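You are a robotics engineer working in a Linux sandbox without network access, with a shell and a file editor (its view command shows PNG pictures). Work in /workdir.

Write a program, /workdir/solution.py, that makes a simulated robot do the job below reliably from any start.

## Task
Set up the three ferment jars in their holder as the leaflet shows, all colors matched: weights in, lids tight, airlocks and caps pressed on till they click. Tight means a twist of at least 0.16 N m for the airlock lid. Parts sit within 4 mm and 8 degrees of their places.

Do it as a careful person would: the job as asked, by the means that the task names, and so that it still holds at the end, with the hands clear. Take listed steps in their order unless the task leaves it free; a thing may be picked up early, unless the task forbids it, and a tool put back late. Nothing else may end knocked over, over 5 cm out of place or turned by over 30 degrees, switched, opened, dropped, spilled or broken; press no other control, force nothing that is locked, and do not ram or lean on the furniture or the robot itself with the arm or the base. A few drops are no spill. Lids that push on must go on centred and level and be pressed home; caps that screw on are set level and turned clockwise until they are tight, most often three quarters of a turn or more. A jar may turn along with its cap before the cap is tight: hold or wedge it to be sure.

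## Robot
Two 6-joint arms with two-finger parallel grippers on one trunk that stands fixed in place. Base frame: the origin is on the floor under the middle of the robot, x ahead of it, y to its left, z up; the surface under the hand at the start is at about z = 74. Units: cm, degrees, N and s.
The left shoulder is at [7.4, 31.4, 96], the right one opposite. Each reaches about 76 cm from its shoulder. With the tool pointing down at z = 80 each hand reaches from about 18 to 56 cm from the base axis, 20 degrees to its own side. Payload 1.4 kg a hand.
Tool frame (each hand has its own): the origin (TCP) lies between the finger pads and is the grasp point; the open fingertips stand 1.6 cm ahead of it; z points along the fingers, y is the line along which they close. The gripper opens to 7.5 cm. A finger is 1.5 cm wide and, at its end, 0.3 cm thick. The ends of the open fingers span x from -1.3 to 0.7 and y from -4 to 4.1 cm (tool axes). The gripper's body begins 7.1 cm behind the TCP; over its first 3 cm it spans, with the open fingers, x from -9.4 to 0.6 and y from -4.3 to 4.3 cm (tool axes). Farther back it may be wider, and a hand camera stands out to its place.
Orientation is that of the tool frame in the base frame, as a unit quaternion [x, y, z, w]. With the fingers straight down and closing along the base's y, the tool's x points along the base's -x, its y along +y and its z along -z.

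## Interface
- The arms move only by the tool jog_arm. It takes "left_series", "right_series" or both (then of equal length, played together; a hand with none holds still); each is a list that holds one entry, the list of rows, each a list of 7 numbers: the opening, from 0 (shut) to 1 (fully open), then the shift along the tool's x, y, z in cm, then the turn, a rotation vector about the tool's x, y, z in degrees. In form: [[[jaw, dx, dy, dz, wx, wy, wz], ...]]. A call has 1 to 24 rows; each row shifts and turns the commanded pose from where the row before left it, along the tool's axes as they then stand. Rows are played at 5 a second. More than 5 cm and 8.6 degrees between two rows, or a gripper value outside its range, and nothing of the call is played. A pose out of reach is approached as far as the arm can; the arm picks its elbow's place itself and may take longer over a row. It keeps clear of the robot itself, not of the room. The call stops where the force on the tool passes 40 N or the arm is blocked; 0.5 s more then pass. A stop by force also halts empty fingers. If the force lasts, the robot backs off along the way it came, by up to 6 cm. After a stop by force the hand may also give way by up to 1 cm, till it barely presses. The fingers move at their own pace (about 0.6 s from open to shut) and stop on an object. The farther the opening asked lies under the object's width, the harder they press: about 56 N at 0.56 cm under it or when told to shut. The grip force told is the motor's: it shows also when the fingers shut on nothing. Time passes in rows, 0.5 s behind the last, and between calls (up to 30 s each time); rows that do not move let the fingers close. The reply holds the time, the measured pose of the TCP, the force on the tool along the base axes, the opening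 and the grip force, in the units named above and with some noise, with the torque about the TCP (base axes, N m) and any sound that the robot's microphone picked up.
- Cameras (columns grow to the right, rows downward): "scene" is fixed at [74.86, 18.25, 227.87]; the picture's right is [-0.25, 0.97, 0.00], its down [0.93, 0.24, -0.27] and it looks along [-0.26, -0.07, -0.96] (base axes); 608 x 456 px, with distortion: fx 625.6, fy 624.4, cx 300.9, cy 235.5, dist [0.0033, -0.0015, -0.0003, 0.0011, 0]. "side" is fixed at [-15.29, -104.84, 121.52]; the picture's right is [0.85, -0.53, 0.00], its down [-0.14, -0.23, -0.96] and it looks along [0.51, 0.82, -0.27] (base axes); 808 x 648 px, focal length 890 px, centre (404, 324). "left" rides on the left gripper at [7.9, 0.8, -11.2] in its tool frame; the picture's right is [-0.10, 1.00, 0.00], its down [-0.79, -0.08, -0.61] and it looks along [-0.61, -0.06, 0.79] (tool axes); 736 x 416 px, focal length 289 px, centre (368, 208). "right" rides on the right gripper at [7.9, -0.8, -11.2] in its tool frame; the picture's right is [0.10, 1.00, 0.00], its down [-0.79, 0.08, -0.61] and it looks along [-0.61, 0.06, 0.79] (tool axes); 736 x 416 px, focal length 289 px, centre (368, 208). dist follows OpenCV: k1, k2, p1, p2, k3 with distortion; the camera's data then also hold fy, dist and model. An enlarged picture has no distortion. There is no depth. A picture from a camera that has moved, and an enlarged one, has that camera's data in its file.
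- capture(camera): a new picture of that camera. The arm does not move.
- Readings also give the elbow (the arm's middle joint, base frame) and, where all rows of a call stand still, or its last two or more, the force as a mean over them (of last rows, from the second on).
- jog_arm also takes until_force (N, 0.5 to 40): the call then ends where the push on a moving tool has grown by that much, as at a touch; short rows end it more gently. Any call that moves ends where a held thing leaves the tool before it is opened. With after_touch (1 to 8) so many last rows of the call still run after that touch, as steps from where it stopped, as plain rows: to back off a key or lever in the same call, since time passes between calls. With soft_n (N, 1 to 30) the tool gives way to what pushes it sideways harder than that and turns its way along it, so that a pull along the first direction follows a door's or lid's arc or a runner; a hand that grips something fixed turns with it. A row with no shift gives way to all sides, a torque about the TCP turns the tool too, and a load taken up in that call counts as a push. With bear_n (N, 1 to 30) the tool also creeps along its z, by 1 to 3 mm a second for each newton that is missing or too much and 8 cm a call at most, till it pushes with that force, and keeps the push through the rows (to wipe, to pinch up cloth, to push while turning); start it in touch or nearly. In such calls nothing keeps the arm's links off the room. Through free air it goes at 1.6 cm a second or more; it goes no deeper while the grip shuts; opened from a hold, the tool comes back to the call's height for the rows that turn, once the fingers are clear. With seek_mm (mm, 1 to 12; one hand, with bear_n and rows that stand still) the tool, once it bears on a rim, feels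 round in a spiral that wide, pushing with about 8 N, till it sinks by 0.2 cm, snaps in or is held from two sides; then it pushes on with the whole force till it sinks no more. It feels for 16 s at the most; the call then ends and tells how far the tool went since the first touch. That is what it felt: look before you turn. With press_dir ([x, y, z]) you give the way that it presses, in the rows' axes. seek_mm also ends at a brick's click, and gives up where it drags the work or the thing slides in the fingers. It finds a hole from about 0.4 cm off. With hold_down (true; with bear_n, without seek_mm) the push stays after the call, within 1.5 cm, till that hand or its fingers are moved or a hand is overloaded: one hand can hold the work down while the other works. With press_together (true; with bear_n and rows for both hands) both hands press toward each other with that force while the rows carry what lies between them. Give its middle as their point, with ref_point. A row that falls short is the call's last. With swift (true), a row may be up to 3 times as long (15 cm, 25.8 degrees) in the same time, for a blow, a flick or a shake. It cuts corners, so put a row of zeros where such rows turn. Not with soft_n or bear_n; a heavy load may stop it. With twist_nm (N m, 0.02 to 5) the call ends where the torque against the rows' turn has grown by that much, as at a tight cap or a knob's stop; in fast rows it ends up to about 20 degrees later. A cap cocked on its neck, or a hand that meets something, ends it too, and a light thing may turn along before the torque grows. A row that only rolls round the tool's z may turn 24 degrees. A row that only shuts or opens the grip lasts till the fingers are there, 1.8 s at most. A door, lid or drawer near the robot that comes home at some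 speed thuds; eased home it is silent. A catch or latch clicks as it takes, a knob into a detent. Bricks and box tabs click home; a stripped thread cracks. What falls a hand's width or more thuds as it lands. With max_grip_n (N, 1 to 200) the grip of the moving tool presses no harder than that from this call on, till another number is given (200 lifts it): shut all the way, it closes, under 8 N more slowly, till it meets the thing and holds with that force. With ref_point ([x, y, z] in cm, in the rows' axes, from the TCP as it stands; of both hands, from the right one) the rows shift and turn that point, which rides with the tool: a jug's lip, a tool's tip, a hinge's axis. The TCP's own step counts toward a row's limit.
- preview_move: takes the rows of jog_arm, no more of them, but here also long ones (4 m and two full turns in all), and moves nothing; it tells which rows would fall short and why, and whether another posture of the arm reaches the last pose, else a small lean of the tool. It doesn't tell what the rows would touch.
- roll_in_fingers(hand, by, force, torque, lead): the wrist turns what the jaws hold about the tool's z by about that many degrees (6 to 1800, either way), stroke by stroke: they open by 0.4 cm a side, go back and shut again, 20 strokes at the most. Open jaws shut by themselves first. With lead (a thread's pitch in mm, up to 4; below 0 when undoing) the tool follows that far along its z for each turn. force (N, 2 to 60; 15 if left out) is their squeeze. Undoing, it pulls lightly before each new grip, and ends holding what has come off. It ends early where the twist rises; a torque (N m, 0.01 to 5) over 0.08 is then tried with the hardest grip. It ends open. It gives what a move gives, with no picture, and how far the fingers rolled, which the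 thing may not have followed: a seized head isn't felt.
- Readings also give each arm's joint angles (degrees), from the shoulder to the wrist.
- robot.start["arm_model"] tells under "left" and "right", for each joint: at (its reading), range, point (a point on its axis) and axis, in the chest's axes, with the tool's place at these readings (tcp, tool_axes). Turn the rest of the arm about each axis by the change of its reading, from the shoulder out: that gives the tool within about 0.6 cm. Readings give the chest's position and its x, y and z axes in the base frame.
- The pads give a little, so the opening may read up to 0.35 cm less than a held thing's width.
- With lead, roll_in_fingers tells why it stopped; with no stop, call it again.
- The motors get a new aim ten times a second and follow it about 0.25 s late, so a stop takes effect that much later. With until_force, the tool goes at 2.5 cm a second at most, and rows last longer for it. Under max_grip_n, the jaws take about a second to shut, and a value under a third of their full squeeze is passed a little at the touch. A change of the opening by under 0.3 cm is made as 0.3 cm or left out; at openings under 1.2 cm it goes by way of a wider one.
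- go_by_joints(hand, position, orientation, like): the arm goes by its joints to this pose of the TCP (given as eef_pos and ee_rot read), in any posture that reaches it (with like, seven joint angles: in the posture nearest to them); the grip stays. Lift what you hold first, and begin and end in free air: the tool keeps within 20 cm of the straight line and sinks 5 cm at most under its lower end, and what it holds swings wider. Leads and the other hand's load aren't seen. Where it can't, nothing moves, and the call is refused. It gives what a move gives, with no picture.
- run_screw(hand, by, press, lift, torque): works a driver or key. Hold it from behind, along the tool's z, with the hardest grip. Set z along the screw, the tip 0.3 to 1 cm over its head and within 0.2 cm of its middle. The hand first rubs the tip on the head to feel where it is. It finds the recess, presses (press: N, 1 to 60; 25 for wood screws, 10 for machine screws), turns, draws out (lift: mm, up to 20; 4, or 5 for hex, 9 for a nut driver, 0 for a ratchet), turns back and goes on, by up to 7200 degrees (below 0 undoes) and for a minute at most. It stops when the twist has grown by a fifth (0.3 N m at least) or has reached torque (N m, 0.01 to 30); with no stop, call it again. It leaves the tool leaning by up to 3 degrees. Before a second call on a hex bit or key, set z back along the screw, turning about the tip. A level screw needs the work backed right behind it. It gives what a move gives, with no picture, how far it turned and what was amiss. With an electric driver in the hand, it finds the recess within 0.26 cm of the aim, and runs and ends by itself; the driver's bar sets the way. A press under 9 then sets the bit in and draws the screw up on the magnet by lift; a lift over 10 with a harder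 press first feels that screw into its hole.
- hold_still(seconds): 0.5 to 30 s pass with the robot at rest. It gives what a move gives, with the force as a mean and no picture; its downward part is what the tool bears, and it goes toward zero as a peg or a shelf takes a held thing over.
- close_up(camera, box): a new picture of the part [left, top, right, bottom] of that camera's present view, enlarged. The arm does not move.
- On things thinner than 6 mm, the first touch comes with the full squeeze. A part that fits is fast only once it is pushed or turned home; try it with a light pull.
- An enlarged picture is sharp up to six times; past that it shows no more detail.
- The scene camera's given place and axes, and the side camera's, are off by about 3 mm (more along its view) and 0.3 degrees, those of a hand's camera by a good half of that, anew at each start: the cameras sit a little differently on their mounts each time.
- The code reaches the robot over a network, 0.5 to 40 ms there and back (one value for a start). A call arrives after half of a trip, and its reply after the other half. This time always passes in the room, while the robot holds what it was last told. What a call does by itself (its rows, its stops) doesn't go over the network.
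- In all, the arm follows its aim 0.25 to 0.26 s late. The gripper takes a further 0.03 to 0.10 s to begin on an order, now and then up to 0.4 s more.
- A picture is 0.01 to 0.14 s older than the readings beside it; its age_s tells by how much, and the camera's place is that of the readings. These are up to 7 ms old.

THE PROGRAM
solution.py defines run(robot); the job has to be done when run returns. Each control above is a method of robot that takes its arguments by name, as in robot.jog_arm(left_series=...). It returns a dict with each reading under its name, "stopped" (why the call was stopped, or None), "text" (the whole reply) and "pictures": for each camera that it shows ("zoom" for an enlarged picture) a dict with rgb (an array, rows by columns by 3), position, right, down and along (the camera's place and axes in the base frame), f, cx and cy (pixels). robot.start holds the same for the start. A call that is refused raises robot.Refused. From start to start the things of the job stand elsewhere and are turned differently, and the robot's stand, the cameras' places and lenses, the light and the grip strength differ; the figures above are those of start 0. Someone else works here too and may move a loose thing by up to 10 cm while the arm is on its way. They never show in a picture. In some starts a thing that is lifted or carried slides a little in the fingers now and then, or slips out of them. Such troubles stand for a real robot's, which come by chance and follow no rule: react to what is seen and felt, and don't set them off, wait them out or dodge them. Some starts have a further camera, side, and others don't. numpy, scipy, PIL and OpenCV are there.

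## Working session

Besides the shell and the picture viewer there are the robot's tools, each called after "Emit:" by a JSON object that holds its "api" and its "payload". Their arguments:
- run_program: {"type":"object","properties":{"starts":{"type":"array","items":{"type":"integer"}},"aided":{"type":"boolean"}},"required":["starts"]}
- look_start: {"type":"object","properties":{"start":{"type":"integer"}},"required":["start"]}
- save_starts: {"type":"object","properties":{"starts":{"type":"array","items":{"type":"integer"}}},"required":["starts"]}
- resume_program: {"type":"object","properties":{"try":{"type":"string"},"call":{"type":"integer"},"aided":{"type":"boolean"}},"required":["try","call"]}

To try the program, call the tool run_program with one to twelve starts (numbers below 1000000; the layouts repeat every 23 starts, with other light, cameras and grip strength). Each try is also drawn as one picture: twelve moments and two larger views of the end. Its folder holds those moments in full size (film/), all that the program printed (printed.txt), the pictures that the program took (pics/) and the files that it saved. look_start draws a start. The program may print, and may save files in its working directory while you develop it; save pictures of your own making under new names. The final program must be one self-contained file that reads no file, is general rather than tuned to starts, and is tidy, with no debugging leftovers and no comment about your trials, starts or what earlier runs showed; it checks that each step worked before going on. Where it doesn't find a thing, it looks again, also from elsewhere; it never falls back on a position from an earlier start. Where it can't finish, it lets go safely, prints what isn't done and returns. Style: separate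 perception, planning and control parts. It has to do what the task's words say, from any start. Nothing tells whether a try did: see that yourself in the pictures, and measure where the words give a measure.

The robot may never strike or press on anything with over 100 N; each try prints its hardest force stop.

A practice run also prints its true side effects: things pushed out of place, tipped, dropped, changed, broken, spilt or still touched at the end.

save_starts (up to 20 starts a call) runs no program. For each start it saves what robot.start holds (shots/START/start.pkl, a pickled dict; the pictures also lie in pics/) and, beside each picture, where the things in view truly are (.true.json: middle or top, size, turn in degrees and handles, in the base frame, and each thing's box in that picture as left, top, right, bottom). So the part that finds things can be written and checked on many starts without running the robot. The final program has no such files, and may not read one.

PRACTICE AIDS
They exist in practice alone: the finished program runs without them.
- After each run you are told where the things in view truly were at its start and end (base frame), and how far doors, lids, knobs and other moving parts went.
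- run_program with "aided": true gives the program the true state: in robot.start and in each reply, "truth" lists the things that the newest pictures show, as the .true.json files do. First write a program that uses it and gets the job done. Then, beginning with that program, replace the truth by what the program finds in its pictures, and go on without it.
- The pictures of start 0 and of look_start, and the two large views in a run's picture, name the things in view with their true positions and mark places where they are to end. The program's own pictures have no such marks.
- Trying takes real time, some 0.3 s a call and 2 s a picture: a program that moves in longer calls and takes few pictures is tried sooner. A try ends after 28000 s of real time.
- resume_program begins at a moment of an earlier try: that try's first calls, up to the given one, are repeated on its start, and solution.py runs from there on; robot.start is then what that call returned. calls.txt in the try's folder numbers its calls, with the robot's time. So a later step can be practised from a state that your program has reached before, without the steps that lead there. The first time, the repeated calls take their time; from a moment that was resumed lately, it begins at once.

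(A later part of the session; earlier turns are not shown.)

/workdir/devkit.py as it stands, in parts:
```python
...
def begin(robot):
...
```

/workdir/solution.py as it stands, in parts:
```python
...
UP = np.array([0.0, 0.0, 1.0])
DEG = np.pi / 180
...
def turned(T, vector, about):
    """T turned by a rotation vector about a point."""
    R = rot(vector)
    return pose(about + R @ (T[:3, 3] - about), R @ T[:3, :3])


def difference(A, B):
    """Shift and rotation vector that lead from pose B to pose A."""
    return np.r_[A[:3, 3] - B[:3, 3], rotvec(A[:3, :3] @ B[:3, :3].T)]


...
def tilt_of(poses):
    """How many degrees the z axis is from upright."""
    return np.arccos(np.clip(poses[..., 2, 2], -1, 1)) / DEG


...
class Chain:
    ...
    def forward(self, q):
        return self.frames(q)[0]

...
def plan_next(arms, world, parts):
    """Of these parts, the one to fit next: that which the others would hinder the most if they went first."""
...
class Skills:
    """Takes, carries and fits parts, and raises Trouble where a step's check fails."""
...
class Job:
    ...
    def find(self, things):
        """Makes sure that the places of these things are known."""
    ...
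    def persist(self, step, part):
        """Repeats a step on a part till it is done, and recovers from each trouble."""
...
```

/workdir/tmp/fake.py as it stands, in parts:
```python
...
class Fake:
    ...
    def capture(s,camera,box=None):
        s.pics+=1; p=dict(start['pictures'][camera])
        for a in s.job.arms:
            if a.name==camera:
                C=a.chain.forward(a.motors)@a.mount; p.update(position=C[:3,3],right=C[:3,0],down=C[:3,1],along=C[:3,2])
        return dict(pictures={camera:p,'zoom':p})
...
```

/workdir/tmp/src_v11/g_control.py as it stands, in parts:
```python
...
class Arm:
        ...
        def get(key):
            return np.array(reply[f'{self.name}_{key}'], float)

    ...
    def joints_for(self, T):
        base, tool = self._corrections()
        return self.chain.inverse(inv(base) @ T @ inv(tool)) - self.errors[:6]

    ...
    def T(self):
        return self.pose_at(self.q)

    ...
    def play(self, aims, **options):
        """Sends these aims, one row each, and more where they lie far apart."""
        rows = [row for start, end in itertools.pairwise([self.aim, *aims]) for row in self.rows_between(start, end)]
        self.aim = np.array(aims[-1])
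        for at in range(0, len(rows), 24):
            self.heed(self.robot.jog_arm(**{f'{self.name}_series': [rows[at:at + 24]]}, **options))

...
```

```bash
cd /workdir && sed -n 225,400p src/h_skills.py
```

```text
        part.T = fit.T
        part.upset = fit.score < 0.42 or np.abs(tilt_of(fit.T) - SPECS[part.kind].tilts).min() > 10

    # ---- bringing a part into its seat

    def line_up(self, arm, slide):
        """Measures the held part and the thing below it in the same pictures. Gives the part's seat."""
        shots, seat = self.eyes.view_seat(arm.held, arm, self.spotter)
        self.remeasure(arm, shots, slide)
        return seat

    def hover(self, arm, seat, nudge):
        """Brings the held part to just above the rim, nudged aside by that much. Gives the seat as seen from there."""
        part, spec = arm.held, SPECS[arm.held.kind]
        for _ in range(3):
            goal = shifted(hand_for(arm, seat), nudge + spec.travel * UP)
            if goal[2, 3] > arm.T[2, 3] - 1.2:
                arm.line(shifted(arm.T, (goal[2, 3] - arm.T[2, 3] + 1.6) * UP), 0.6, load=spec.weight)
            arm.line(shifted(goal, UP), 0.6)
            arm.descend(shifted(goal, 0.4 * UP), part.T[:3, 3])
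            seat = self.line_up(arm, 0.12)
            aside, height, lean = misfit(part.T, shifted(seat, nudge))
            if aside < spec.leeway and height > spec.travel + 0.1 and lean < 2.5:
                break
        return seat

    def insert(self, arm):
        """Lowers the held part into its seat, trying again and nearby if it comes to rest on the rim."""
        part, spec = arm.held, SPECS[arm.held.kind]
        self.make_room_for(arm)
        offsets = spins(part.kind) @ inv(part.local)
        _, goal, drop = best_release(arm, part.kind, offsets, arm.grip.width, self.world.seat(part),
                                     self.world.known([part]))
        if goal is None or not arm.grip.final:
            raise BadHold(f'the {part} cannot be fitted as it is held')
        self.go(arm, shifted(goal, (spec.travel + 1.6 - drop) * UP))
        if not self.eyes.watch(arm):
            raise Trouble('the holder has moved')
        self.post_spotter(arm, part)
        seat = self.line_up(arm, 0.3)
        for x, y in SEARCH:
            seat = self.hover(arm, seat, (x, y, 0))
            goal = shifted(hand_for(arm, seat), (x, y, 0))
            arm.descend(shifted(goal, (spec.travel - 0.3) * UP), part.T[:3, 3])
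            clicks = arm.clicks
            height = self.lower(arm, shifted(goal, (drop + spec.rest) * UP)) + drop + spec.rest
            part.engaged = part.kind in SNAPPING and arm.clicks > clicks
            part.seated = part.engaged or height < spec.travel - 0.35
            if not part.engaged and (spec.rest or not part.seated):
                seat = self.line_up(arm, 0.25)
                aside, height, lean = misfit(part.T, seat)
                part.seated = aside < 0.3 and height < (spec.rest + spec.travel) / 2 and lean < 5
            if part.seated:
                return
        raise BadHold(f'the {part} does not go in')

    def confirm(self, arm, part, fastened):
        """Looks from two sides at a part that has been let go at its seat, and notes how it sits."""
        spec = SPECS[part.kind]
        self.world.put_in_seat(part, fastened)
        part.fitted = False
        self.eyes.watch(arm)
        self.post_spotter(arm, part)
        shots, seat = self.eyes.view_seat(part, arm, self.spotter)
        part.attach(None)
        part.T = shifted(seat, UP * (0 if fastened else spec.rest))
        fit = self.eyes.measure(shots, part, pose_doubt(part, part.T, 0.25, 0.4, 4, 3))
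        aside, height, lean = misfit(fit.T, seat)
        if fit.score < 0.28 and not part.engaged:
            part.lose(fallen=True)
            raise Trouble(f'the {part} does not show in its place')
        astray = aside > 0.45 or height > spec.rest + 0.4 or lean > 7
        if astray and not part.engaged:
            part.T, part.seated = fit.T, False
            raise Trouble(f'the {part} is {aside:.1f} cm beside its seat, {height:.1f} cm above it '
                          f'and leans by {lean:.0f} degrees')
        self.world.put_in_seat(part, fastened and (part.kind in SNAPPING or height < 0.35 and not astray))

    # ---- fastening

    def press(self, arm):
        """Presses the held part down, harder and harder. Tells if it has clicked."""
        part, clicks = arm.held, arm.clicks
        with contextlib.suppress(Stopped):
            arm.set_opening(0, PRESSING_GRIP)
            for force in np.unique(np.minimum(PUSHES, arm.hardest_push(arm.T))):
                if arm.clicks == clicks and not part.engaged:
                    arm.push(force)
        part.engaged |= arm.clicks > clicks
        return part.engaged

    def twist(self, arm, centre, arc, step, torque):
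        """Turns the held lid clockwise till the twist has grown by torque. Gives the turn, and if that ended it."""
        start, stiff = arm.T, False
        arm.bear(-3.0)
        angles = np.linspace(0, arc, int(arc / step - 0.01) + 2)[1:]
        poses = np.array([turned(start, -angle * UP, centre) for angle in angles])
        try:
            arm.follow(arm.joints_for(poses), free=False, twist_nm=torque)
        except Stopped as stop:
            if 'torque' not in str(stop):
                raise
            stiff = True
        return wrap(difference(start, arm.T)[5] - arc / 2) + arc / 2, stiff

    def screw(self, arm, start, arc):
        """Turns the held lid stroke by stroke, each that long from the hand's pose start. Tells if it came tight.

        Once the twist has grown, slow and harder strokes test it; the more of them, the earlier that was.
        """
        lid, grip = arm.held, arm.grip
        centre, total, stalls = lid.T[:3, 3], 0.0, 0
        for _ in range(int(2 * THREAD_LENGTH / arc) + 6):
            stroke = (min(arc, 40 * DEG), 2 * DEG, TIGHT_TWIST) if stalls else (arc, 7.5 * DEG, SNUG_TWIST)
            turn, stiff = self.twist(arm, centre, *stroke)
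            total, stalls = total + turn, (stalls + 1) * stiff
            lid.engaged |= total > np.pi
            if stalls >= (2 if total > 0.9 * THREAD_LENGTH else 4) and turn < 20 * DEG:
                return True
            self.open_hand(arm, 7.3)
            goal = shifted(start, -min(total / THREAD_LENGTH, 1) * SPECS['lid'].rest * UP)
            angles = np.linspace(max(turn, 0), 0, int(abs(turn) / (7.5 * DEG)) + 2)[1:]
            arm.follow(arm.joints_for(np.array([turned(goal, -angle * UP, centre) for angle in angles])))
            arm.settle(goal, apply(arm.T, PINCH), 0.2, 0.3, 2.0, 3)
            self.shut(arm, lid, grip, TURNING_GRIP)
        return False

    def fasten(self, part):
        """Screws or presses a seated part home, from a new hold where need be, lets go and checks it."""
        arm = part.base if part.base in self.arms else None
        if arm and part.kind == 'lid':
            self.release(arm)
            self.world.put_in_seat(part, False)
            arm = None
        if arm is None:
            plan, squeeze = (plan_turn, TURNING_GRIP) if part.kind == 'lid' else (plan_press, SPECS[part.kind].squeeze)
            hold = plan(self.arms, part, self.world.known([part]))
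            if hold.arm is None:
                part.tried.clear()
                raise Trouble(f'no hand can get hold of the {part}')
            arm = hold.arm
            start = self.take_hold(arm, part, hold.grip, hold.T, squeeze)
        if part.kind == 'lid':
            fastened = self.screw(arm, start, hold.arc)
        else:
            fastened = not SPECS[part.kind].rest or self.press(arm)
        self.release(arm)
        self.confirm(arm, part, fastened)
        if not part.fitted:
            raise Trouble(f'the {part} is not yet home')

    # ---- after trouble

    def withdraw(self, arm):
        """Gets a hand clear of its work. It keeps what it carries."""
        if arm.held and arm.held.seated:
            self.world.put_in_seat(arm.held, False)
        elif arm.held and not arm.holds():
            arm.held.lose(fallen=True)
            arm.held = None
        if arm.held and not arm.held.seated:
            goal = shifted(arm.T, 2 * UP)
            if np.isfinite(arm.strain(goal)):
                arm.line(goal, 0.8, load=SPECS[arm.held.kind].weight)
        else:
            self.release(arm)

    def look_in_seat(self, part):
        """Looks whether a part that has gone astray has fallen into its seat."""
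        above = Thing(part.kind, T=shifted(self.world.seat(part), (SPECS[part.kind].travel + 1) * UP))
        hold = plan_press(self.arms, above, self.world.known())
        if hold.arm is not None:
            self.make_room_for(hold.arm)
            hold.arm.opening = min(hold.grip.width + 1.2, hold.arm.OPEN)
            self.go(hold.arm, standoff(hold.arm, hold.T))
            self.confirm(hold.arm, part, part.engaged if part.kind in SNAPPING else part.kind != 'lid')
```

```bash
cd /workdir && grep -n "TIGHT_TWIST\|SNUG_TWIST\|THREAD_LENGTH" src/h_skills.py | head -3; grep -h "twist\|screw" runs/030_start172/dev.txt | head -40; cat exp_full.py | head -60
```

```text
9:SNUG_TWIST, TIGHT_TWIST = 0.15, 0.25    # N m; the task asks for 0.16
10:THREAD_LENGTH = 530 * DEG               # about the turn that takes a lid from its rest to its seat
337:        for _ in range(int(2 * THREAD_LENGTH / arc) + 6):
[359 454s]    twist 120 of 120 stiff False tq [ 0.17 -0.11  0.03] F [-7.1 -1.3  2.6] w 5.70
[365 469s]    twist 120 of 120 stiff False tq [ 0.06 -0.17  0.1 ] F [-7.5  0.5  3. ] w 5.67
[371 482s]    twist 120 of 120 stiff False tq [ 0.14 -0.13  0.07] F [-7.   0.9  2.7] w 5.64
[377 496s]    twist 120 of 120 stiff False tq [ 0.09 -0.02  0.04] F [-3.6 -0.7  2.8] w 5.67
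[383 508s]    twist 47 of 120 stiff True tq [ 0.02 -0.04  0.01] F [-0.1 -0.4  0.6] w 5.67
[389 517s]    twist 7 of 40 stiff True tq [ 0.04 -0.02 -0.03] F [-1.7  2.4 -1.3] w 5.67
[449 605s]    twist 180 of 180 stiff False tq [-0.02 -0.08  0.06] F [ 4.1 -1.3  2.4] w 5.70
[456 623s]    twist 180 of 180 stiff False tq [-0.04 -0.19  0.04] F [0.9 0.3 1.7] w 5.67
[463 641s]    twist 166 of 180 stiff True tq [ 0.05 -0.05 -0.01] F [ 0.3 -0.3  0.4] w 5.67
[469 655s]    twist 12 of 40 stiff True tq [ 0.05 -0.03  0.  ] F [-0.1 -1.3  1.1] w 5.67
[528 744s]    twist 180 of 180 stiff False tq [-0.02 -0.15  0.08] F [ 1.8 -0.1  0.6] w 5.64
[535 764s]    twist 180 of 180 stiff False tq [0.12 0.16 0.1 ] F [ 4.1 -1.1  1.9] w 5.67
[542 781s]    twist 173 of 180 stiff True tq [ 0.06 -0.06  0.  ] F [-0.5  0.7  0. ] w 5.67
[548 793s]    twist 5 of 40 stiff True tq [0.06 0.06 0.03] F [-0.6  0.2  0.3] w 5.74
from devkit import *
NAMES={'jar':'ferment jar','weight':'pickling weight','lid':'airlock lid','airlock':'airlock','cap':'airlock cap','holder':'jar holder'}
def tru(thing,T=None):
    at=apply(thing.T if T is None else T,thing.shape.middle)
    c=[t for _,ts in reversed(G.get('recent',[])) for t in ts if t['name']==NAMES[thing.kind] or (thing.kind=='jar' and t['name'].endswith('ferment jar'))]
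    return min(c,key=lambda t:round(np.linalg.norm(np.array(t['centre'])-at))) if c else None
def versus(w,part,seat):
    d=apply(part.T,part.shape.middle)-apply(seat,part.shape.middle)
    s='est %s lean %.1f'%(d,angle_between(part.T[:3,2],seat[:3,2])/DEG)
    b=w.below(part); p,q=tru(part),tru(b)
    if p and q:
        B=pose(np.array(q['centre'])-b.shape.middle,rot(UP*heading(b.T[:3,0])))
        if b.kind=='holder': B[:3,:3]=rot(UP*(heading(b.T[:3,0])+wrap(q['yaw']*DEG-heading(b.T[:3,0]),np.pi/2)))
        s+=' TRUE %s tilt %s/%s'%(np.array(p['centre'])-apply(w.seat(part,B),part.shape.middle),p['tilt'],q['tilt'])
    return s
def err(part):
    p=tru(part) if part.local is not None else None
    return 'est-true %s tilt %.0f/%s'%(apply(part.T,part.shape.middle)-p['centre'],angle_between(part.T[:3,2],UP)/DEG,p['tilt']) if p else ''
traced(Skills,'lower',lambda s,r,arm,goal:'h=%.2f lateral %s F %s'%(r,(arm.T[:2,3]-goal[:2,3]),arm.reply[arm.name+'_ft_force']))
traced(Skills,'shut',lambda s,r,arm,part,grip,sq:'%s w %.2f grip %s %s'%(part,arm.width,arm.reply[arm.name+'_grip_force'],err(part)))
def cf(s,r,arm,part,goal):
    return '%s shift %s miss %s turn %.1f q %s'%(part,apply(r,PINCH)-apply(goal,PINCH),apply(arm.T,PINCH)-apply(r,PINCH),np.linalg.norm(difference(r,arm.T)[3:])/DEG,np.round(arm.q/DEG))
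traced(Skills,'centre_fingers',cf)
traced(Skills,'line_up',lambda s,r,arm,slide:versus(s.world,arm.held,r))
traced(Skills,'twist',lambda s,r,arm,c,arc,step,tq:'%.0f of %.0f stiff %s tq %s F %s w %.2f'%(r[0]/DEG,arc/DEG,r[1],arm.reply[arm.name+'_ft_torque'],arm.reply[arm.name+'_ft_force'],arm.width))
traced(Arm,'push',lambda s,r,f:'%.0f clicks %d F %s w %.2f at %s'%(f,s.clicks,s.reply[s.name+'_ft_force'],s.width,s.T[:3,3]))
traced(Skills,'post_spotter',lambda s,r,arm,part:s.spotter and s.spotter.name)
_mis=lib.misfit
def misfit_(T,seat):
    r=_mis(T,seat); f=sys._getframe(1)
    if f.f_code.co_name=='confirm':
        part=f.f_locals['part']; old=part.T; part.T=T; log('   confirm',part,versus(f.f_locals['self'].world,part,seat)); part.T=old
    return r
lib.misfit=misfit_
def announce(cls,name,show):
    f=getattr(cls,name)
    def g(self,*a,**k):
        log(show(self,*a,**k)); return f(self,*a,**k)
    setattr(cls,name,g)
announce(Skills,'take_hold',lambda s,arm,part,grip,goal,sq:'HOLD %s %s h%.1f t%.0f at %s'%(part,arm.name,grip.height,grip.tilt,part.T[:3,3]))
announce(Skills,'set_down',lambda s,arm,spot:'SETDOWN %s'%spot[:3,3])
announce(Job,'survey',lambda s,p:'SURVEY missing %s'%[str(t) for t in s.world.missing()][:4])
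_fit=Job.persist
def fit_(self,step,part):
    G['on']=True
    if step.__name__=='advance': checkpoint(self,str(part))
    _fit(self,step,part)
Job.persist=fit_
def pr(*a): log('PRINT',*a); print(*a)
lib.print=pr
def run(robot):
    job,resumed=begin(robot)
    try: job.work()
    except Trouble as t: pr('Giving up',t)
    except Exception: log(traceback.format_exc()); raise
    finally: job.finish()
_ex=Eyes.examine
def ex(self,shots,part,guess):
    t=tru(part) if part.local is not None else None; before=err(part)
    pickle.dump((self,shots,part,[ts for _,ts in G.get('recent',[])],guess),open('ex_%d.pkl'%G['calls'],'wb'))
```

```bash
cd /workdir && cat devkit.py; cat use.sh; ls runs/030_start172/ck_*; grep -n "def follow" -A48 src/g_control.py; grep -n "def call\|def bear\|def jog" -A22 src/g_control.py | head -90
```

```text
"""Dev harness: logging of looks, checkpoints, truth."""
import sys, os, pickle, json, time, traceback
sys.path.insert(0,'/workdir')
import lib
from lib import *
np.set_printoptions(precision=2,suppress=True,linewidth=200)
G=dict(robot=None,calls=0,truth={},n=0,clock=0.0,reply=None,all=[])
LOG=open('dev.txt','a',buffering=1) if os.path.basename(os.getcwd())[0].isdigit() else sys.stdout
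def log(*a): print('[%d %.0fs]'%(G['calls'],G['clock']),*a,file=LOG)
class Proxy:
    def __getattr__(self,name):
        if name.startswith('__'): raise AttributeError(name)
        f=getattr(G['robot'],name)
        if not callable(f) or isinstance(f,type): return f
        def call(**k):
            r=f(**k); G['calls']+=1; G['clock']=r.get('clock',G['clock']); G['reply']=r
            if r.get('truth'):
                G['last']=r['truth']; G['recent']=[x for x in G.get('recent',[]) if x[0]>=G['calls']-1]+[(G['calls'],r['truth'])]
            odd={x:str(r[x])[:110] for x in r if r[x] is not None and not x.startswith(('left_','right_','chest')) and x not in ('text','clock','pictures','truth','taken') and 'joints allow' not in x and 'head pan' not in x and 'times; it' not in x and 'stops so far' not in x}
            if odd: log('ODD',name,odd)
            return r
        return call
def sname(sh):
    for k,v in SHAPES.items():
        if v is sh: return k
    return float(2*np.abs(sh.hulls[0].points[:,1]).min())
_search=lib.search_pose
def search(views,shape,mean,information,*a,**k):
    fit=_search(views,shape,mean,information,*a,**k)
    caller=sys._getframe(1).f_code.co_name
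    if caller=='measure' or (caller=='fit_board' and G.get('on')):
        tag=sys._getframe(2 if caller=='measure' else 3).f_code.co_name; G['n']+=1
        members=[(sname(s),T) for s,T in shape.members] if isinstance(shape,Group) else [(sname(shape),np.eye(4))]
        pickle.dump(dict(n=G['n'],call=G['calls'],tag=tag,views=[dict(png=cv2.imencode('.jpg',v.rgb,[cv2.IMWRITE_JPEG_QUALITY,97])[1],focal=v.focal,centre=v.centre,camera=v.camera,blockers=[(sname(s),T) for s,T in v.blockers]) for v in views],
            members=members,mean=mean,information=information,T=fit.T,score=fit.score,truth=G.get('last')),open('looks.pkl','ab'))
        d=difference(fit.T,mean); mid=SHAPES[members[0][0]].middle
        log('   look',G['n'],tag,members[0][0],'x%d'%len(views),'score %.2f len %.0f surp %.1f'%(fit.score,fit.length,fit.surprise),apply(fit.T,mid)-apply(mean,mid),np.round(d[3:]/DEG,1))
    return fit
lib.search_pose=search
def traced(cls,name,show=None):
    f=getattr(cls,name)
    def g(self,*a,**k):
        r=f(self,*a,**k)
        log('  ',name,show(self,r,*a,**k) if show else r); return r
    setattr(cls,name,g)
def checkpoint(job,name):
    pickle.dump((job,G['calls']),open(f'ck_{G["calls"]}.pkl','wb')); log('CHECKPOINT',name)
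def begin(robot):
    G['robot']=robot
    if robot.start.get('clock',1)>0:
        import glob
        cfg=json.load(open('/workdir/resume.json')); s=os.getcwd().split('start')[-1]
        job,G['calls']=pickle.load(open(cfg[s],'rb')); G['on']=True
        return job,True
    return Job(Proxy()),False

def true(name,near):
    c=[t for t in G.get('last') or [] if name==t['name'] or (name=='jar' and 'ferment jar' in t['name'])]
    if not c: return None
    t=min(c,key=lambda t:np.linalg.norm(np.array(t['centre'][:2])-near[:2]))
    return '%s yaw %s tilt %s z %s'%(t['centre'],t['yaw'],t['tilt'],t['foot_top_z'])
START=int(os.getcwd().split('start')[-1]) if 'start' in os.getcwd() else -1
#!/bin/sh
printf "import sys; sys.path.insert(0,'/workdir')\nfrom $1 import run\n" > /workdir/solution.py
runs/030_start172/ck_137.pkl
runs/030_start172/ck_174.pkl
runs/030_start172/ck_212.pkl
runs/030_start172/ck_247.pkl
runs/030_start172/ck_27.pkl
runs/030_start172/ck_291.pkl
runs/030_start172/ck_398.pkl
runs/030_start172/ck_478.pkl
runs/030_start172/ck_558.pkl
runs/030_start172/ck_631.pkl
runs/030_start172/ck_681.pkl
runs/030_start172/ck_744.pkl
runs/030_start172/ck_77.pkl
runs/030_start172/ck_786.pkl
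runs/030_start172/ck_827.pkl
139:    def follow(self, path, load=None, free=True, **options):
140-        """Takes the joints through these angles, each led by as much as friction and load hold it back.
141-
142-        load is the weight that the hand is to bear by the end; below zero, it presses down.
143-        """
144-        if not np.isfinite(path).all():
145-            raise Trouble(f'the {self.name} arm cannot reach there')
146-        loads = np.linspace(self.load, self.load if load is None else load, len(path) + 1)[1:]
147-        aims, before, sense = [], self.q, np.zeros(6, int)
148-        lead = self.aim - self.q - self.give(UP * self.load)
149-        lead = np.clip(lead, *self.lead)
150-        for q, self.load in zip(path, loads):
151-            moves = np.abs(q - before) > 0.04 * DEG
152-            sense = np.where(moves, np.sign(q - before), sense).astype(int)
153-            lead = np.where(moves, self.lead[(sense > 0).astype(int), range(6)], lead)
154-            before = np.where(moves, q, before)
155-            aims.append(q + lead + self.give(UP * self.load, q=q))
156-        self.play(aims, **options)
157-        if free and np.abs(path[-1] - self.q).max() > 6 * DEG:
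158-            self.play([self.q])
159-            self.aim, self.load = self.motors, 0.0
160-            raise Stopped(f'the {self.name} arm was held up')
161-        if free and 'leant on' in self.reply['text']:
162-            raise Stopped('an arm has touched something')
163-        if free:
164-            miss = np.clip(path[-1] - self.q, -self.FRICTION, self.FRICTION) * (sense != 0)
165-            self.lead += np.where([sense < 0, sense > 0], 0.6, 0.15) * miss
166-            middle = np.clip(self.lead.mean(0), -0.8 * DEG, 0.8 * DEG)
167-            half = np.clip(np.diff(self.lead, axis=0)[0] / 2, 0.6 * self.FRICTION, 1.7 * self.FRICTION)
168-            self.lead = np.array([middle - half, middle + half])
169-
170-    def travel(self, path):
171-        """Follows a long path of joint angles at an even pace, with a gentle start and end."""
172-        path, step = np.vstack([self.q, path]), 2.6 if self.held else 3.5
173-        poses = self.chain.forward(path)
174-        steps = np.array([difference(b, a) for a, b in zip(poses, poses[1:])])
175-        length = np.maximum(np.linalg.norm(steps[:, :3], axis=1) / step,
176-                            np.linalg.norm(steps[:, 3:], axis=1) / (7 * DEG))
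177-        along = np.r_[0, np.cumsum(length + 1e-6)]
178-        pace = np.r_[0.4, 0.8, np.ones(max(0, int(along[-1] - 1.3))), 0.7, 0.3]
179-        at = np.cumsum(pace) / pace.sum() * along[-1]
180-        self.follow(np.array([np.interp(at, along, joint) for joint in path.T]).T)
181-
182-    def line(self, goal, step=1.2, **options):
183-        """Moves the hand straight to a pose."""
184-        self.follow(self.joints_for(straight(self.T, goal, step, 6 * DEG)), **options)
185-
186-    def settle(self, goal, point=None, across=0.05, height=0.2, turn=0.7, tries=6):
187-        """Nudges the fewest joints till a point that rides with the hand is within these bounds of its goal."""
223:    def bear(self, load, rows=2):
224-        """Stays in place and bears this weight; below zero, it presses down."""
225-        self.follow([self.q] * rows, load, False)
226-
227-    def push(self, force):
228-        """Pushes straight down with this force for a moment, and eases off again."""
229-        self.load = -2.0
230-        loads = np.r_[-force * np.array([0.25, 0.5, 0.7, 0.85, 1, 1, 1, 1, 0.8, 0.6, 0.4, 0.2]), self.load]
231-        self.play([self.q + self.give(load * UP) for load in loads])
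232-
233-    def set_opening(self, opening, force=None):
234-        """Moves the fingers while the arm stands still."""
235-        self.opening = opening
236-        self.play([self.aim] * 2, **({} if force is None else {'max_grip_n': force}))
```

```bash
cd /workdir && cp solution.py tmp/solution_v11.py && sed -n '/def play/,/def follow/p' src/g_control.py && cat > exp_torque.py <<'E'
from devkit import *
def yaws(arm,lid):
    r=arm.robot.capture(camera=arm.name)
    out=[]
    for name in ('airlock lid','ferment jar'):
        c=[t for t in r.get('truth') or [] if t['name'].endswith(name) and np.linalg.norm(np.array(t['centre'][:2])-lid.T[:2,3])<2]
        out.append((c[0]['yaw'],c[0]['centre'][2]) if c else None)
    return out
_screw=Skills.screw
count=[0]
def screw(self,arm,start,arc):
    ok=_screw(self,arm,start,arc)
    lid=arm.held; count[0]+=1; sign=-1 if count[0]==3 else 1
    print(lid,'tight',ok,'test direction','clockwise' if sign>0 else 'undo', 'tool tilt %.0f'%(180-tilt_of(arm.T)))
    T0=arm.T; aim=arm.chain.forward(arm.aim); centre=lid.T[:3,3]
    r=arm.robot.hold_still(seconds=1); print('   0 tq %.2f'%r[arm.name+'_ft_torque'][2],yaws(arm,lid))
    aim0=arm.aim.copy(); q0=arm.q.copy()
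    for step in range(2,26,2):
        q=arm.joints_for(np.array([turned(T0,-sign*step*DEG*UP,centre)]))[-1]
        arm.play([aim0+q-q0]*4)
        r=arm.reply; tq=r[arm.name+'_ft_torque'][2]
        print('  %2d tq %.2f hand %.1f'%(step,tq,difference(T0,arm.T)[5]/DEG),yaws(arm,lid))
        if abs(tq)>0.42: break
    arm.play([arm.q]*3)
    return ok
Skills.screw=screw
def run(robot):
    job,_=begin(robot)
    try:
        job.find([job.world.holder])
        for kind in ('jar','lid'):
            parts=job.world.parts[kind]
            while todo:=[p for p in parts if not p.fitted]:
                job.find([job.world.holder,*todo]); job.persist(job.advance,plan_next(job.arms,job.world,todo))
    except Trouble as t: print('Giving up',t)
E
./use.sh exp_torque; python -c "import exp_torque"
```

```text
    def play(self, aims, **options):
        """Sends these aims, one row each, and more where they lie far apart."""
        rows = [row for start, end in itertools.pairwise([self.aim, *aims]) for row in self.rows_between(start, end)]
        self.aim = np.array(aims[-1])
        for at in range(0, len(rows), 24):
            self.heed(self.robot.jog_arm(**{f'{self.name}_series': [rows[at:at + 24]]}, **options))

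    def anchor(self):
        """Tells the robot the aim outright: rows only add to its own, which a stop of either arm sets back."""
        T, angles = self.chain.forward(self.aim), np.array(self.reply[f'{self.name}_joint angles'], float)
        with contextlib.suppress(self.robot.Refused):
            self.heed(self.robot.go_by_joints(hand=self.name, position=T[:3, 3].tolist(), like=angles.tolist(),
                                              orientation=Rotation.from_matrix(T[:3, :3]).as_quat().tolist()))

    def heed(self, reply):
        self.read(reply)
        if reply['stopped']:
            self.aim, self.load = self.motors, 0.0
            raise Stopped(reply['stopped'])

    def follow(self, path, load=None, free=True, **options):
```

Emit:
{"api": "run_program", "payload": {"starts": [172,173,174], "aided": true}}

```text
start 172: the program ran to its end; ended at 664 s after 473 calls; force stops 0; side effects: none; picture: runs/033_start172/film.png
truly, at the start (base frame, cm): jar holder middle [46.4, 13.6, 74.9], turned 11.0 degrees; cabbage ferment jar middle [59.7, 44.4, 80.2], turned -92.0 degrees; pickling weight middle [43.7, 53.4, 76.1], turned 104.0 degrees; beet ferment jar middle [50.2, 34.1, 80.2], turned -1.0 degrees; pickling weight middle [48.7, 44.7, 76.2], turned 88.0 degrees; carrot ferment jar middle [57.6, 54.5, 80.2], turned 133.0 degrees; pickling weight middle [42.8, 32.4, 76.0], turned -21.0 degrees; airlock lid middle [54.0, -25.5, 76.1], turned 90.0 degrees; airlock middle [71.5, -11.9, 75.6], turned 162.0 degrees; airlock cap middle [43.9, -13.1, 75.5], turned -167.0 degrees; airlock lid middle [54.0, -7.5, 76.1], turned 90.0 degrees; airlock middle [62.0, -20.3, 76.4], turned 82.0 degrees; airlock cap middle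 [46.0, -25.5, 75.5], turned 90.0 degrees; airlock lid middle [54.0, -16.5, 76.1], turned 90.0 degrees; airlock middle [62.0, -25.5, 78.7], turned 90.0 degrees; airlock cap middle [43.8, -6.6, 75.5], turned -36.0 degrees
truly, at the end (base frame, cm): jar holder middle [46.0, 13.6, 74.9], turned 12.0 degrees; cabbage ferment jar middle [36.4, 12.8, 79.8], turned -166.0 degrees; pickling weight middle [43.7, 53.4, 76.0], turned 104.0 degrees; beet ferment jar middle [45.8, 14.8, 79.8], turned -81.0 degrees; pickling weight middle [48.7, 44.7, 76.2], turned 88.0 degrees; carrot ferment jar middle [55.2, 16.7, 79.8], turned 99.0 degrees; pickling weight middle [42.8, 32.4, 76.0], turned -21.0 degrees; airlock lid middle [36.4, 12.8, 85.2], turned -19.0 degrees; airlock middle [71.5, -11.9, 75.6], turned 162.0 degrees; airlock cap middle [43.9, -13.1, 75.5], turned -167.0 degrees; airlock lid middle [45.8, 14.8, 85.2], turned -82.0 degrees; airlock middle [62.0, -20.3, 76.4], turned 82.0 degrees; airlock cap middle [46.0, -25.5, 75.5], turned 90.0 degrees; airlock lid middle [55.2, 16.7, 85.2], turned -71.0 degrees; airlock middle [62.0, -25.5, 78.7], turned 90.0 degrees; airlock cap middle [43.8, -6.6, 75.5], turned -36.0 degrees
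orange lid tight True test direction clockwise tool tilt 35
   0 tq 0.04 [(-62.0, 85.2), (100.0, 79.8)]
   2 tq 0.19 hand 1.4 [(-63.0, 85.2), (99.0, 79.8)]
   4 tq 0.22 hand 2.9 [(-65.0, 85.2), (99.0, 79.8)]
   6 tq 0.26 hand 4.9 [(-67.0, 85.2), (99.0, 79.8)]
   8 tq 0.34 hand 6.9 [(-69.0, 85.2), (99.0, 79.8)]
  10 tq 0.29 hand 8.9 [(-71.0, 85.2), (99.0, 79.8)]
  12 tq 0.74 hand 9.5 [(-71.0, 85.2), (99.0, 79.8)]
purple lid tight True test direction clockwise tool tilt 10
   0 tq 0.04 [(-75.0, 85.2), (-80.0, 79.8)]
   2 tq 0.21 hand 0.5 [(-75.0, 85.2), (-81.0, 79.8)]
   4 tq 0.32 hand 2.4 [(-77.0, 85.2), (-81.0, 79.8)]
   6 tq 0.33 hand 3.9 [(-78.0, 85.2), (-81.0, 79.8)]
   8 tq 0.33 hand 6.0 [(-81.0, 85.2), (-81.0, 79.8)]
  10 tq 0.35 hand 7.6 [(-82.0, 85.2), (-81.0, 79.8)]
  12 tq 0.75 hand 7.8 [(-82.0, 85.2), (-81.0, 79.8)]
green lid tight True test direction undo tool tilt 10
   0 tq 0.05 [(-41.0, 85.2), (-171.0, 79.8)]
   2 tq -0.06 hand -0.7 [(-40.0, 85.2), (-170.0, 79.8)]
   4 tq -0.10 hand -2.8 [(-38.0, 85.2), (-168.0, 79.8)]
   6 tq -0.06 hand -4.4 [(-36.0, 85.2), (-166.0, 79.8)]
   8 tq -0.20 hand -5.5 [(-35.0, 85.2), (-166.0, 79.8)]
  10 tq -0.26 hand -7.2 [(-34.0, 85.2), (-166.0, 79.8)]
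  12 tq -0.30 hand -9.1 [(-32.0, 85.2), (-166.0, 79.8)]
  14 tq -0.31 hand -11.1 [(-30.0, 85.2), (-166.0, 79.8)]
  16 tq -0.28 hand -13.6 [(-27.0, 85.2), (-166.0, 79.8)]
  18 tq -0.22 hand -15.4 [(-26.0, 85.2), (-166.0, 79.8)]
  20 tq -0.23 hand -17.7 [(-23.0, 85.2), (-166.0, 79.8)]
  22 tq -0.21 hand -19.8 [(-21.0, 85.2), (-166.0, 79.8)]
  24 tq -0.23 hand -21.9 [(-19.0, 85.2), (-166.0, 79.8)]

start 173: the program ran to its end; ended at 741 s after 552 calls; force stops 0; side effects: none; picture: runs/033_start173/film.png
truly, at the start (base frame, cm): jar holder middle [47.7, 2.1, 74.9], turned -8.0 degrees; cabbage ferment jar middle [51.3, 40.5, 80.2], turned 116.0 degrees; pickling weight middle [46.9, 53.3, 76.0], turned -143.0 degrees; beet ferment jar middle [61.2, 28.9, 80.2], turned -138.0 degrees; pickling weight middle [66.3, 40.9, 75.4], turned 12.0 degrees; carrot ferment jar middle [57.9, 51.9, 80.2], turned -133.0 degrees; pickling weight middle [51.2, 31.1, 76.2], turned -178.0 degrees; airlock lid middle [54.0, -30.5, 76.1], turned 90.0 degrees; airlock middle [60.7, -16.4, 76.4], turned -121.0 degrees; airlock cap middle [45.5, -17.8, 75.5], turned 108.0 degrees; airlock lid middle [54.0, -12.5, 76.1], turned 90.0 degrees; airlock middle [71.9, -23.1, 75.6], turned 178.0 degrees; airlock cap middle [46.3, -32.2, 75.5], turned -154.0 degrees; airlock lid middle [54.0, -21.5, 76.1], turned 90.0 degrees; airlock middle [62.0, -30.5, 78.7], turned 90.0 degrees; airlock cap middle [45.9, -9.6, 75.5], turned -56.0 degrees
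truly, at the end (base frame, cm): jar holder middle [47.5, 2.1, 74.9], turned -8.0 degrees; cabbage ferment jar middle [38.2, 4.6, 79.8], turned 85.0 degrees; pickling weight middle [46.9, 53.3, 76.0], turned -143.0 degrees; beet ferment jar middle [47.7, 3.3, 79.8], turned 170.0 degrees; pickling weight middle [66.3, 40.9, 75.4], turned 12.0 degrees; carrot ferment jar middle [57.2, 2.1, 79.8], turned 170.0 degrees; pickling weight middle [51.2, 31.1, 76.2], turned -178.0 degrees; airlock lid middle [38.2, 4.6, 85.2], turned -71.0 degrees; airlock middle [60.7, -16.4, 76.4], turned -121.0 degrees; airlock cap middle [45.5, -17.8, 75.5], turned 108.0 degrees; airlock lid middle [47.7, 3.3, 85.2], turned -80.0 degrees; airlock middle [71.9, -23.1, 75.6], turned 178.0 degrees; airlock cap middle [46.3, -32.2, 75.5], turned -154.0 degrees; airlock lid middle [57.2, 2.1, 85.2], turned -31.0 degrees; airlock middle [62.0, -30.5, 78.7], turned 90.0 degrees; airlock cap middle [45.9, -9.6, 75.5], turned -56.0 degrees
orange lid tight True test direction clockwise tool tilt 56
   0 tq 0.04 [(-25.0, 85.2), (171.0, 79.8)]
   2 tq 0.26 hand 1.1 [(-26.0, 85.2), (170.0, 79.8)]
   4 tq 0.26 hand 2.6 [(-28.0, 85.2), (170.0, 79.8)]
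   6 tq 0.29 hand 4.7 [(-30.0, 85.2), (170.0, 79.8)]
   8 tq 0.51 hand 6.2 [(-31.0, 85.2), (170.0, 79.8)]
purple lid tight True test direction clockwise tool tilt 35
   0 tq 0.02 [(-73.0, 85.2), (170.0, 79.8)]
   2 tq 0.26 hand 1.2 [(-74.0, 85.2), (170.0, 79.8)]
   4 tq 0.28 hand 2.7 [(-76.0, 85.2), (170.0, 79.8)]
   6 tq 0.30 hand 4.4 [(-77.0, 85.2), (170.0, 79.8)]
   8 tq 0.29 hand 6.4 [(-79.0, 85.2), (170.0, 79.8)]
  10 tq 0.70 hand 7.3 [(-80.0, 85.2), (170.0, 79.8)]
green lid tight True test direction undo tool tilt 10
   0 tq 0.04 [(-93.0, 85.2), (80.0, 79.8)]
   2 tq -0.07 hand -1.1 [(-92.0, 85.2), (81.0, 79.8)]
   4 tq -0.10 hand -2.8 [(-90.0, 85.2), (83.0, 79.8)]
   6 tq -0.09 hand -4.7 [(-89.0, 85.2), (85.0, 79.8)]
   8 tq -0.27 hand -5.8 [(-88.0, 85.2), (85.0, 79.8)]
  10 tq -0.29 hand -7.8 [(-86.0, 85.2), (85.0, 79.8)]
  12 tq -0.21 hand -9.9 [(-83.0, 85.2), (85.0, 79.8)]
  14 tq -0.21 hand -11.9 [(-82.0, 85.2), (85.0, 79.8)]
  16 tq -0.22 hand -14.2 [(-79.0, 85.2), (85.0, 79.8)]
  18 tq -0.17 hand -16.2 [(-77.0, 85.2), (85.0, 79.8)]
  20 tq -0.17 hand -18.3 [(-75.0, 85.2), (85.0, 79.8)]
  22 tq -0.13 hand -20.6 [(-73.0, 85.2), (85.0, 79.8)]
  24 tq -0.09 hand -22.6 [(-71.0, 85.2), (85.0, 79.8)]

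start 174: the program ran to its end; ended at 863 s after 498 calls; force stops 0; side effects: none; picture: runs/033_start174/film.png
truly, at the start (base frame, cm): jar holder middle [51.1, 1.5, 74.9], turned 19.0 degrees; cabbage ferment jar middle [53.9, 32.6, 80.2], turned -97.0 degrees; pickling weight middle [40.6, 42.3, 76.2], turned 132.0 degrees; beet ferment jar middle [56.9, 23.4, 80.2], turned 88.0 degrees; pickling weight middle [43.0, 34.0, 76.2], turned 83.0 degrees; carrot ferment jar middle [50.9, 44.3, 80.2], turned -163.0 degrees; pickling weight middle [39.0, 26.1, 76.2], turned 150.0 degrees; airlock lid middle [48.9, -36.1, 76.1], turned 86.0 degrees; airlock middle [61.7, -3.9, 75.6], turned 79.0 degrees; airlock cap middle [41.5, -23.3, 75.5], turned 177.0 degrees; airlock lid middle [50.2, -18.1, 76.1], turned 86.0 degrees; airlock middle [56.5, -23.5, 76.4], turned 80.0 degrees; airlock cap middle [39.1, -31.4, 75.5], turned -164.0 degrees; airlock lid middle [49.6, -27.1, 76.1], turned 86.0 degrees; airlock middle [56.6, -32.8, 76.7], turned 123.0 degrees; airlock cap middle [42.2, -17.6, 75.5], turned 86.0 degrees
truly, at the end (base frame, cm): jar holder middle [51.1, 1.5, 74.9], turned 19.0 degrees; cabbage ferment jar middle [53.9, 32.6, 80.2], turned -97.0 degrees; pickling weight middle [40.6, 42.3, 76.2], turned 132.0 degrees; beet ferment jar middle [68.7, 26.5, 76.9], turned -18.0 degrees; pickling weight middle [43.0, 34.0, 76.2], turned 83.0 degrees; carrot ferment jar middle [59.9, 5.7, 79.8], turned -160.0 degrees; pickling weight middle [39.0, 26.1, 76.2], turned 150.0 degrees; airlock lid middle [48.9, -36.1, 76.1], turned 86.0 degrees; airlock middle [61.7, -3.9, 75.6], turned 79.0 degrees; airlock cap middle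 [41.5, -23.3, 75.5], turned 177.0 degrees; airlock lid middle [50.2, -18.1, 76.1], turned 86.0 degrees; airlock middle [56.5, -23.5, 76.4], turned 80.0 degrees; airlock cap middle [39.1, -31.4, 75.5], turned -164.0 degrees; airlock lid middle [49.6, -27.1, 76.1], turned 86.0 degrees; airlock middle [56.6, -32.8, 76.7], turned 123.0 degrees; airlock cap middle [42.2, -17.6, 75.5], turned 86.0 degrees
purple jar: stopped in row 6 (left hand): the held thing left the tool; the commanded pose is now the measured one
purple jar: no hand can take the purple jar
purple jar: no hand can take the purple jar
purple jar: no hand can take the purple jar
purple jar: the purple jar is not where it seemed to be
purple jar: no hand can take the purple jar
purple jar: no hand can take the purple jar
purple jar: the purple jar is not where it seemed to be
purple jar: no hand can take the purple jar
purple jar: no hand can take the purple jar
purple jar: no hand can take the purple jar
purple jar: the purple jar is not where it was
Giving up the purple jar could not be fitted
```

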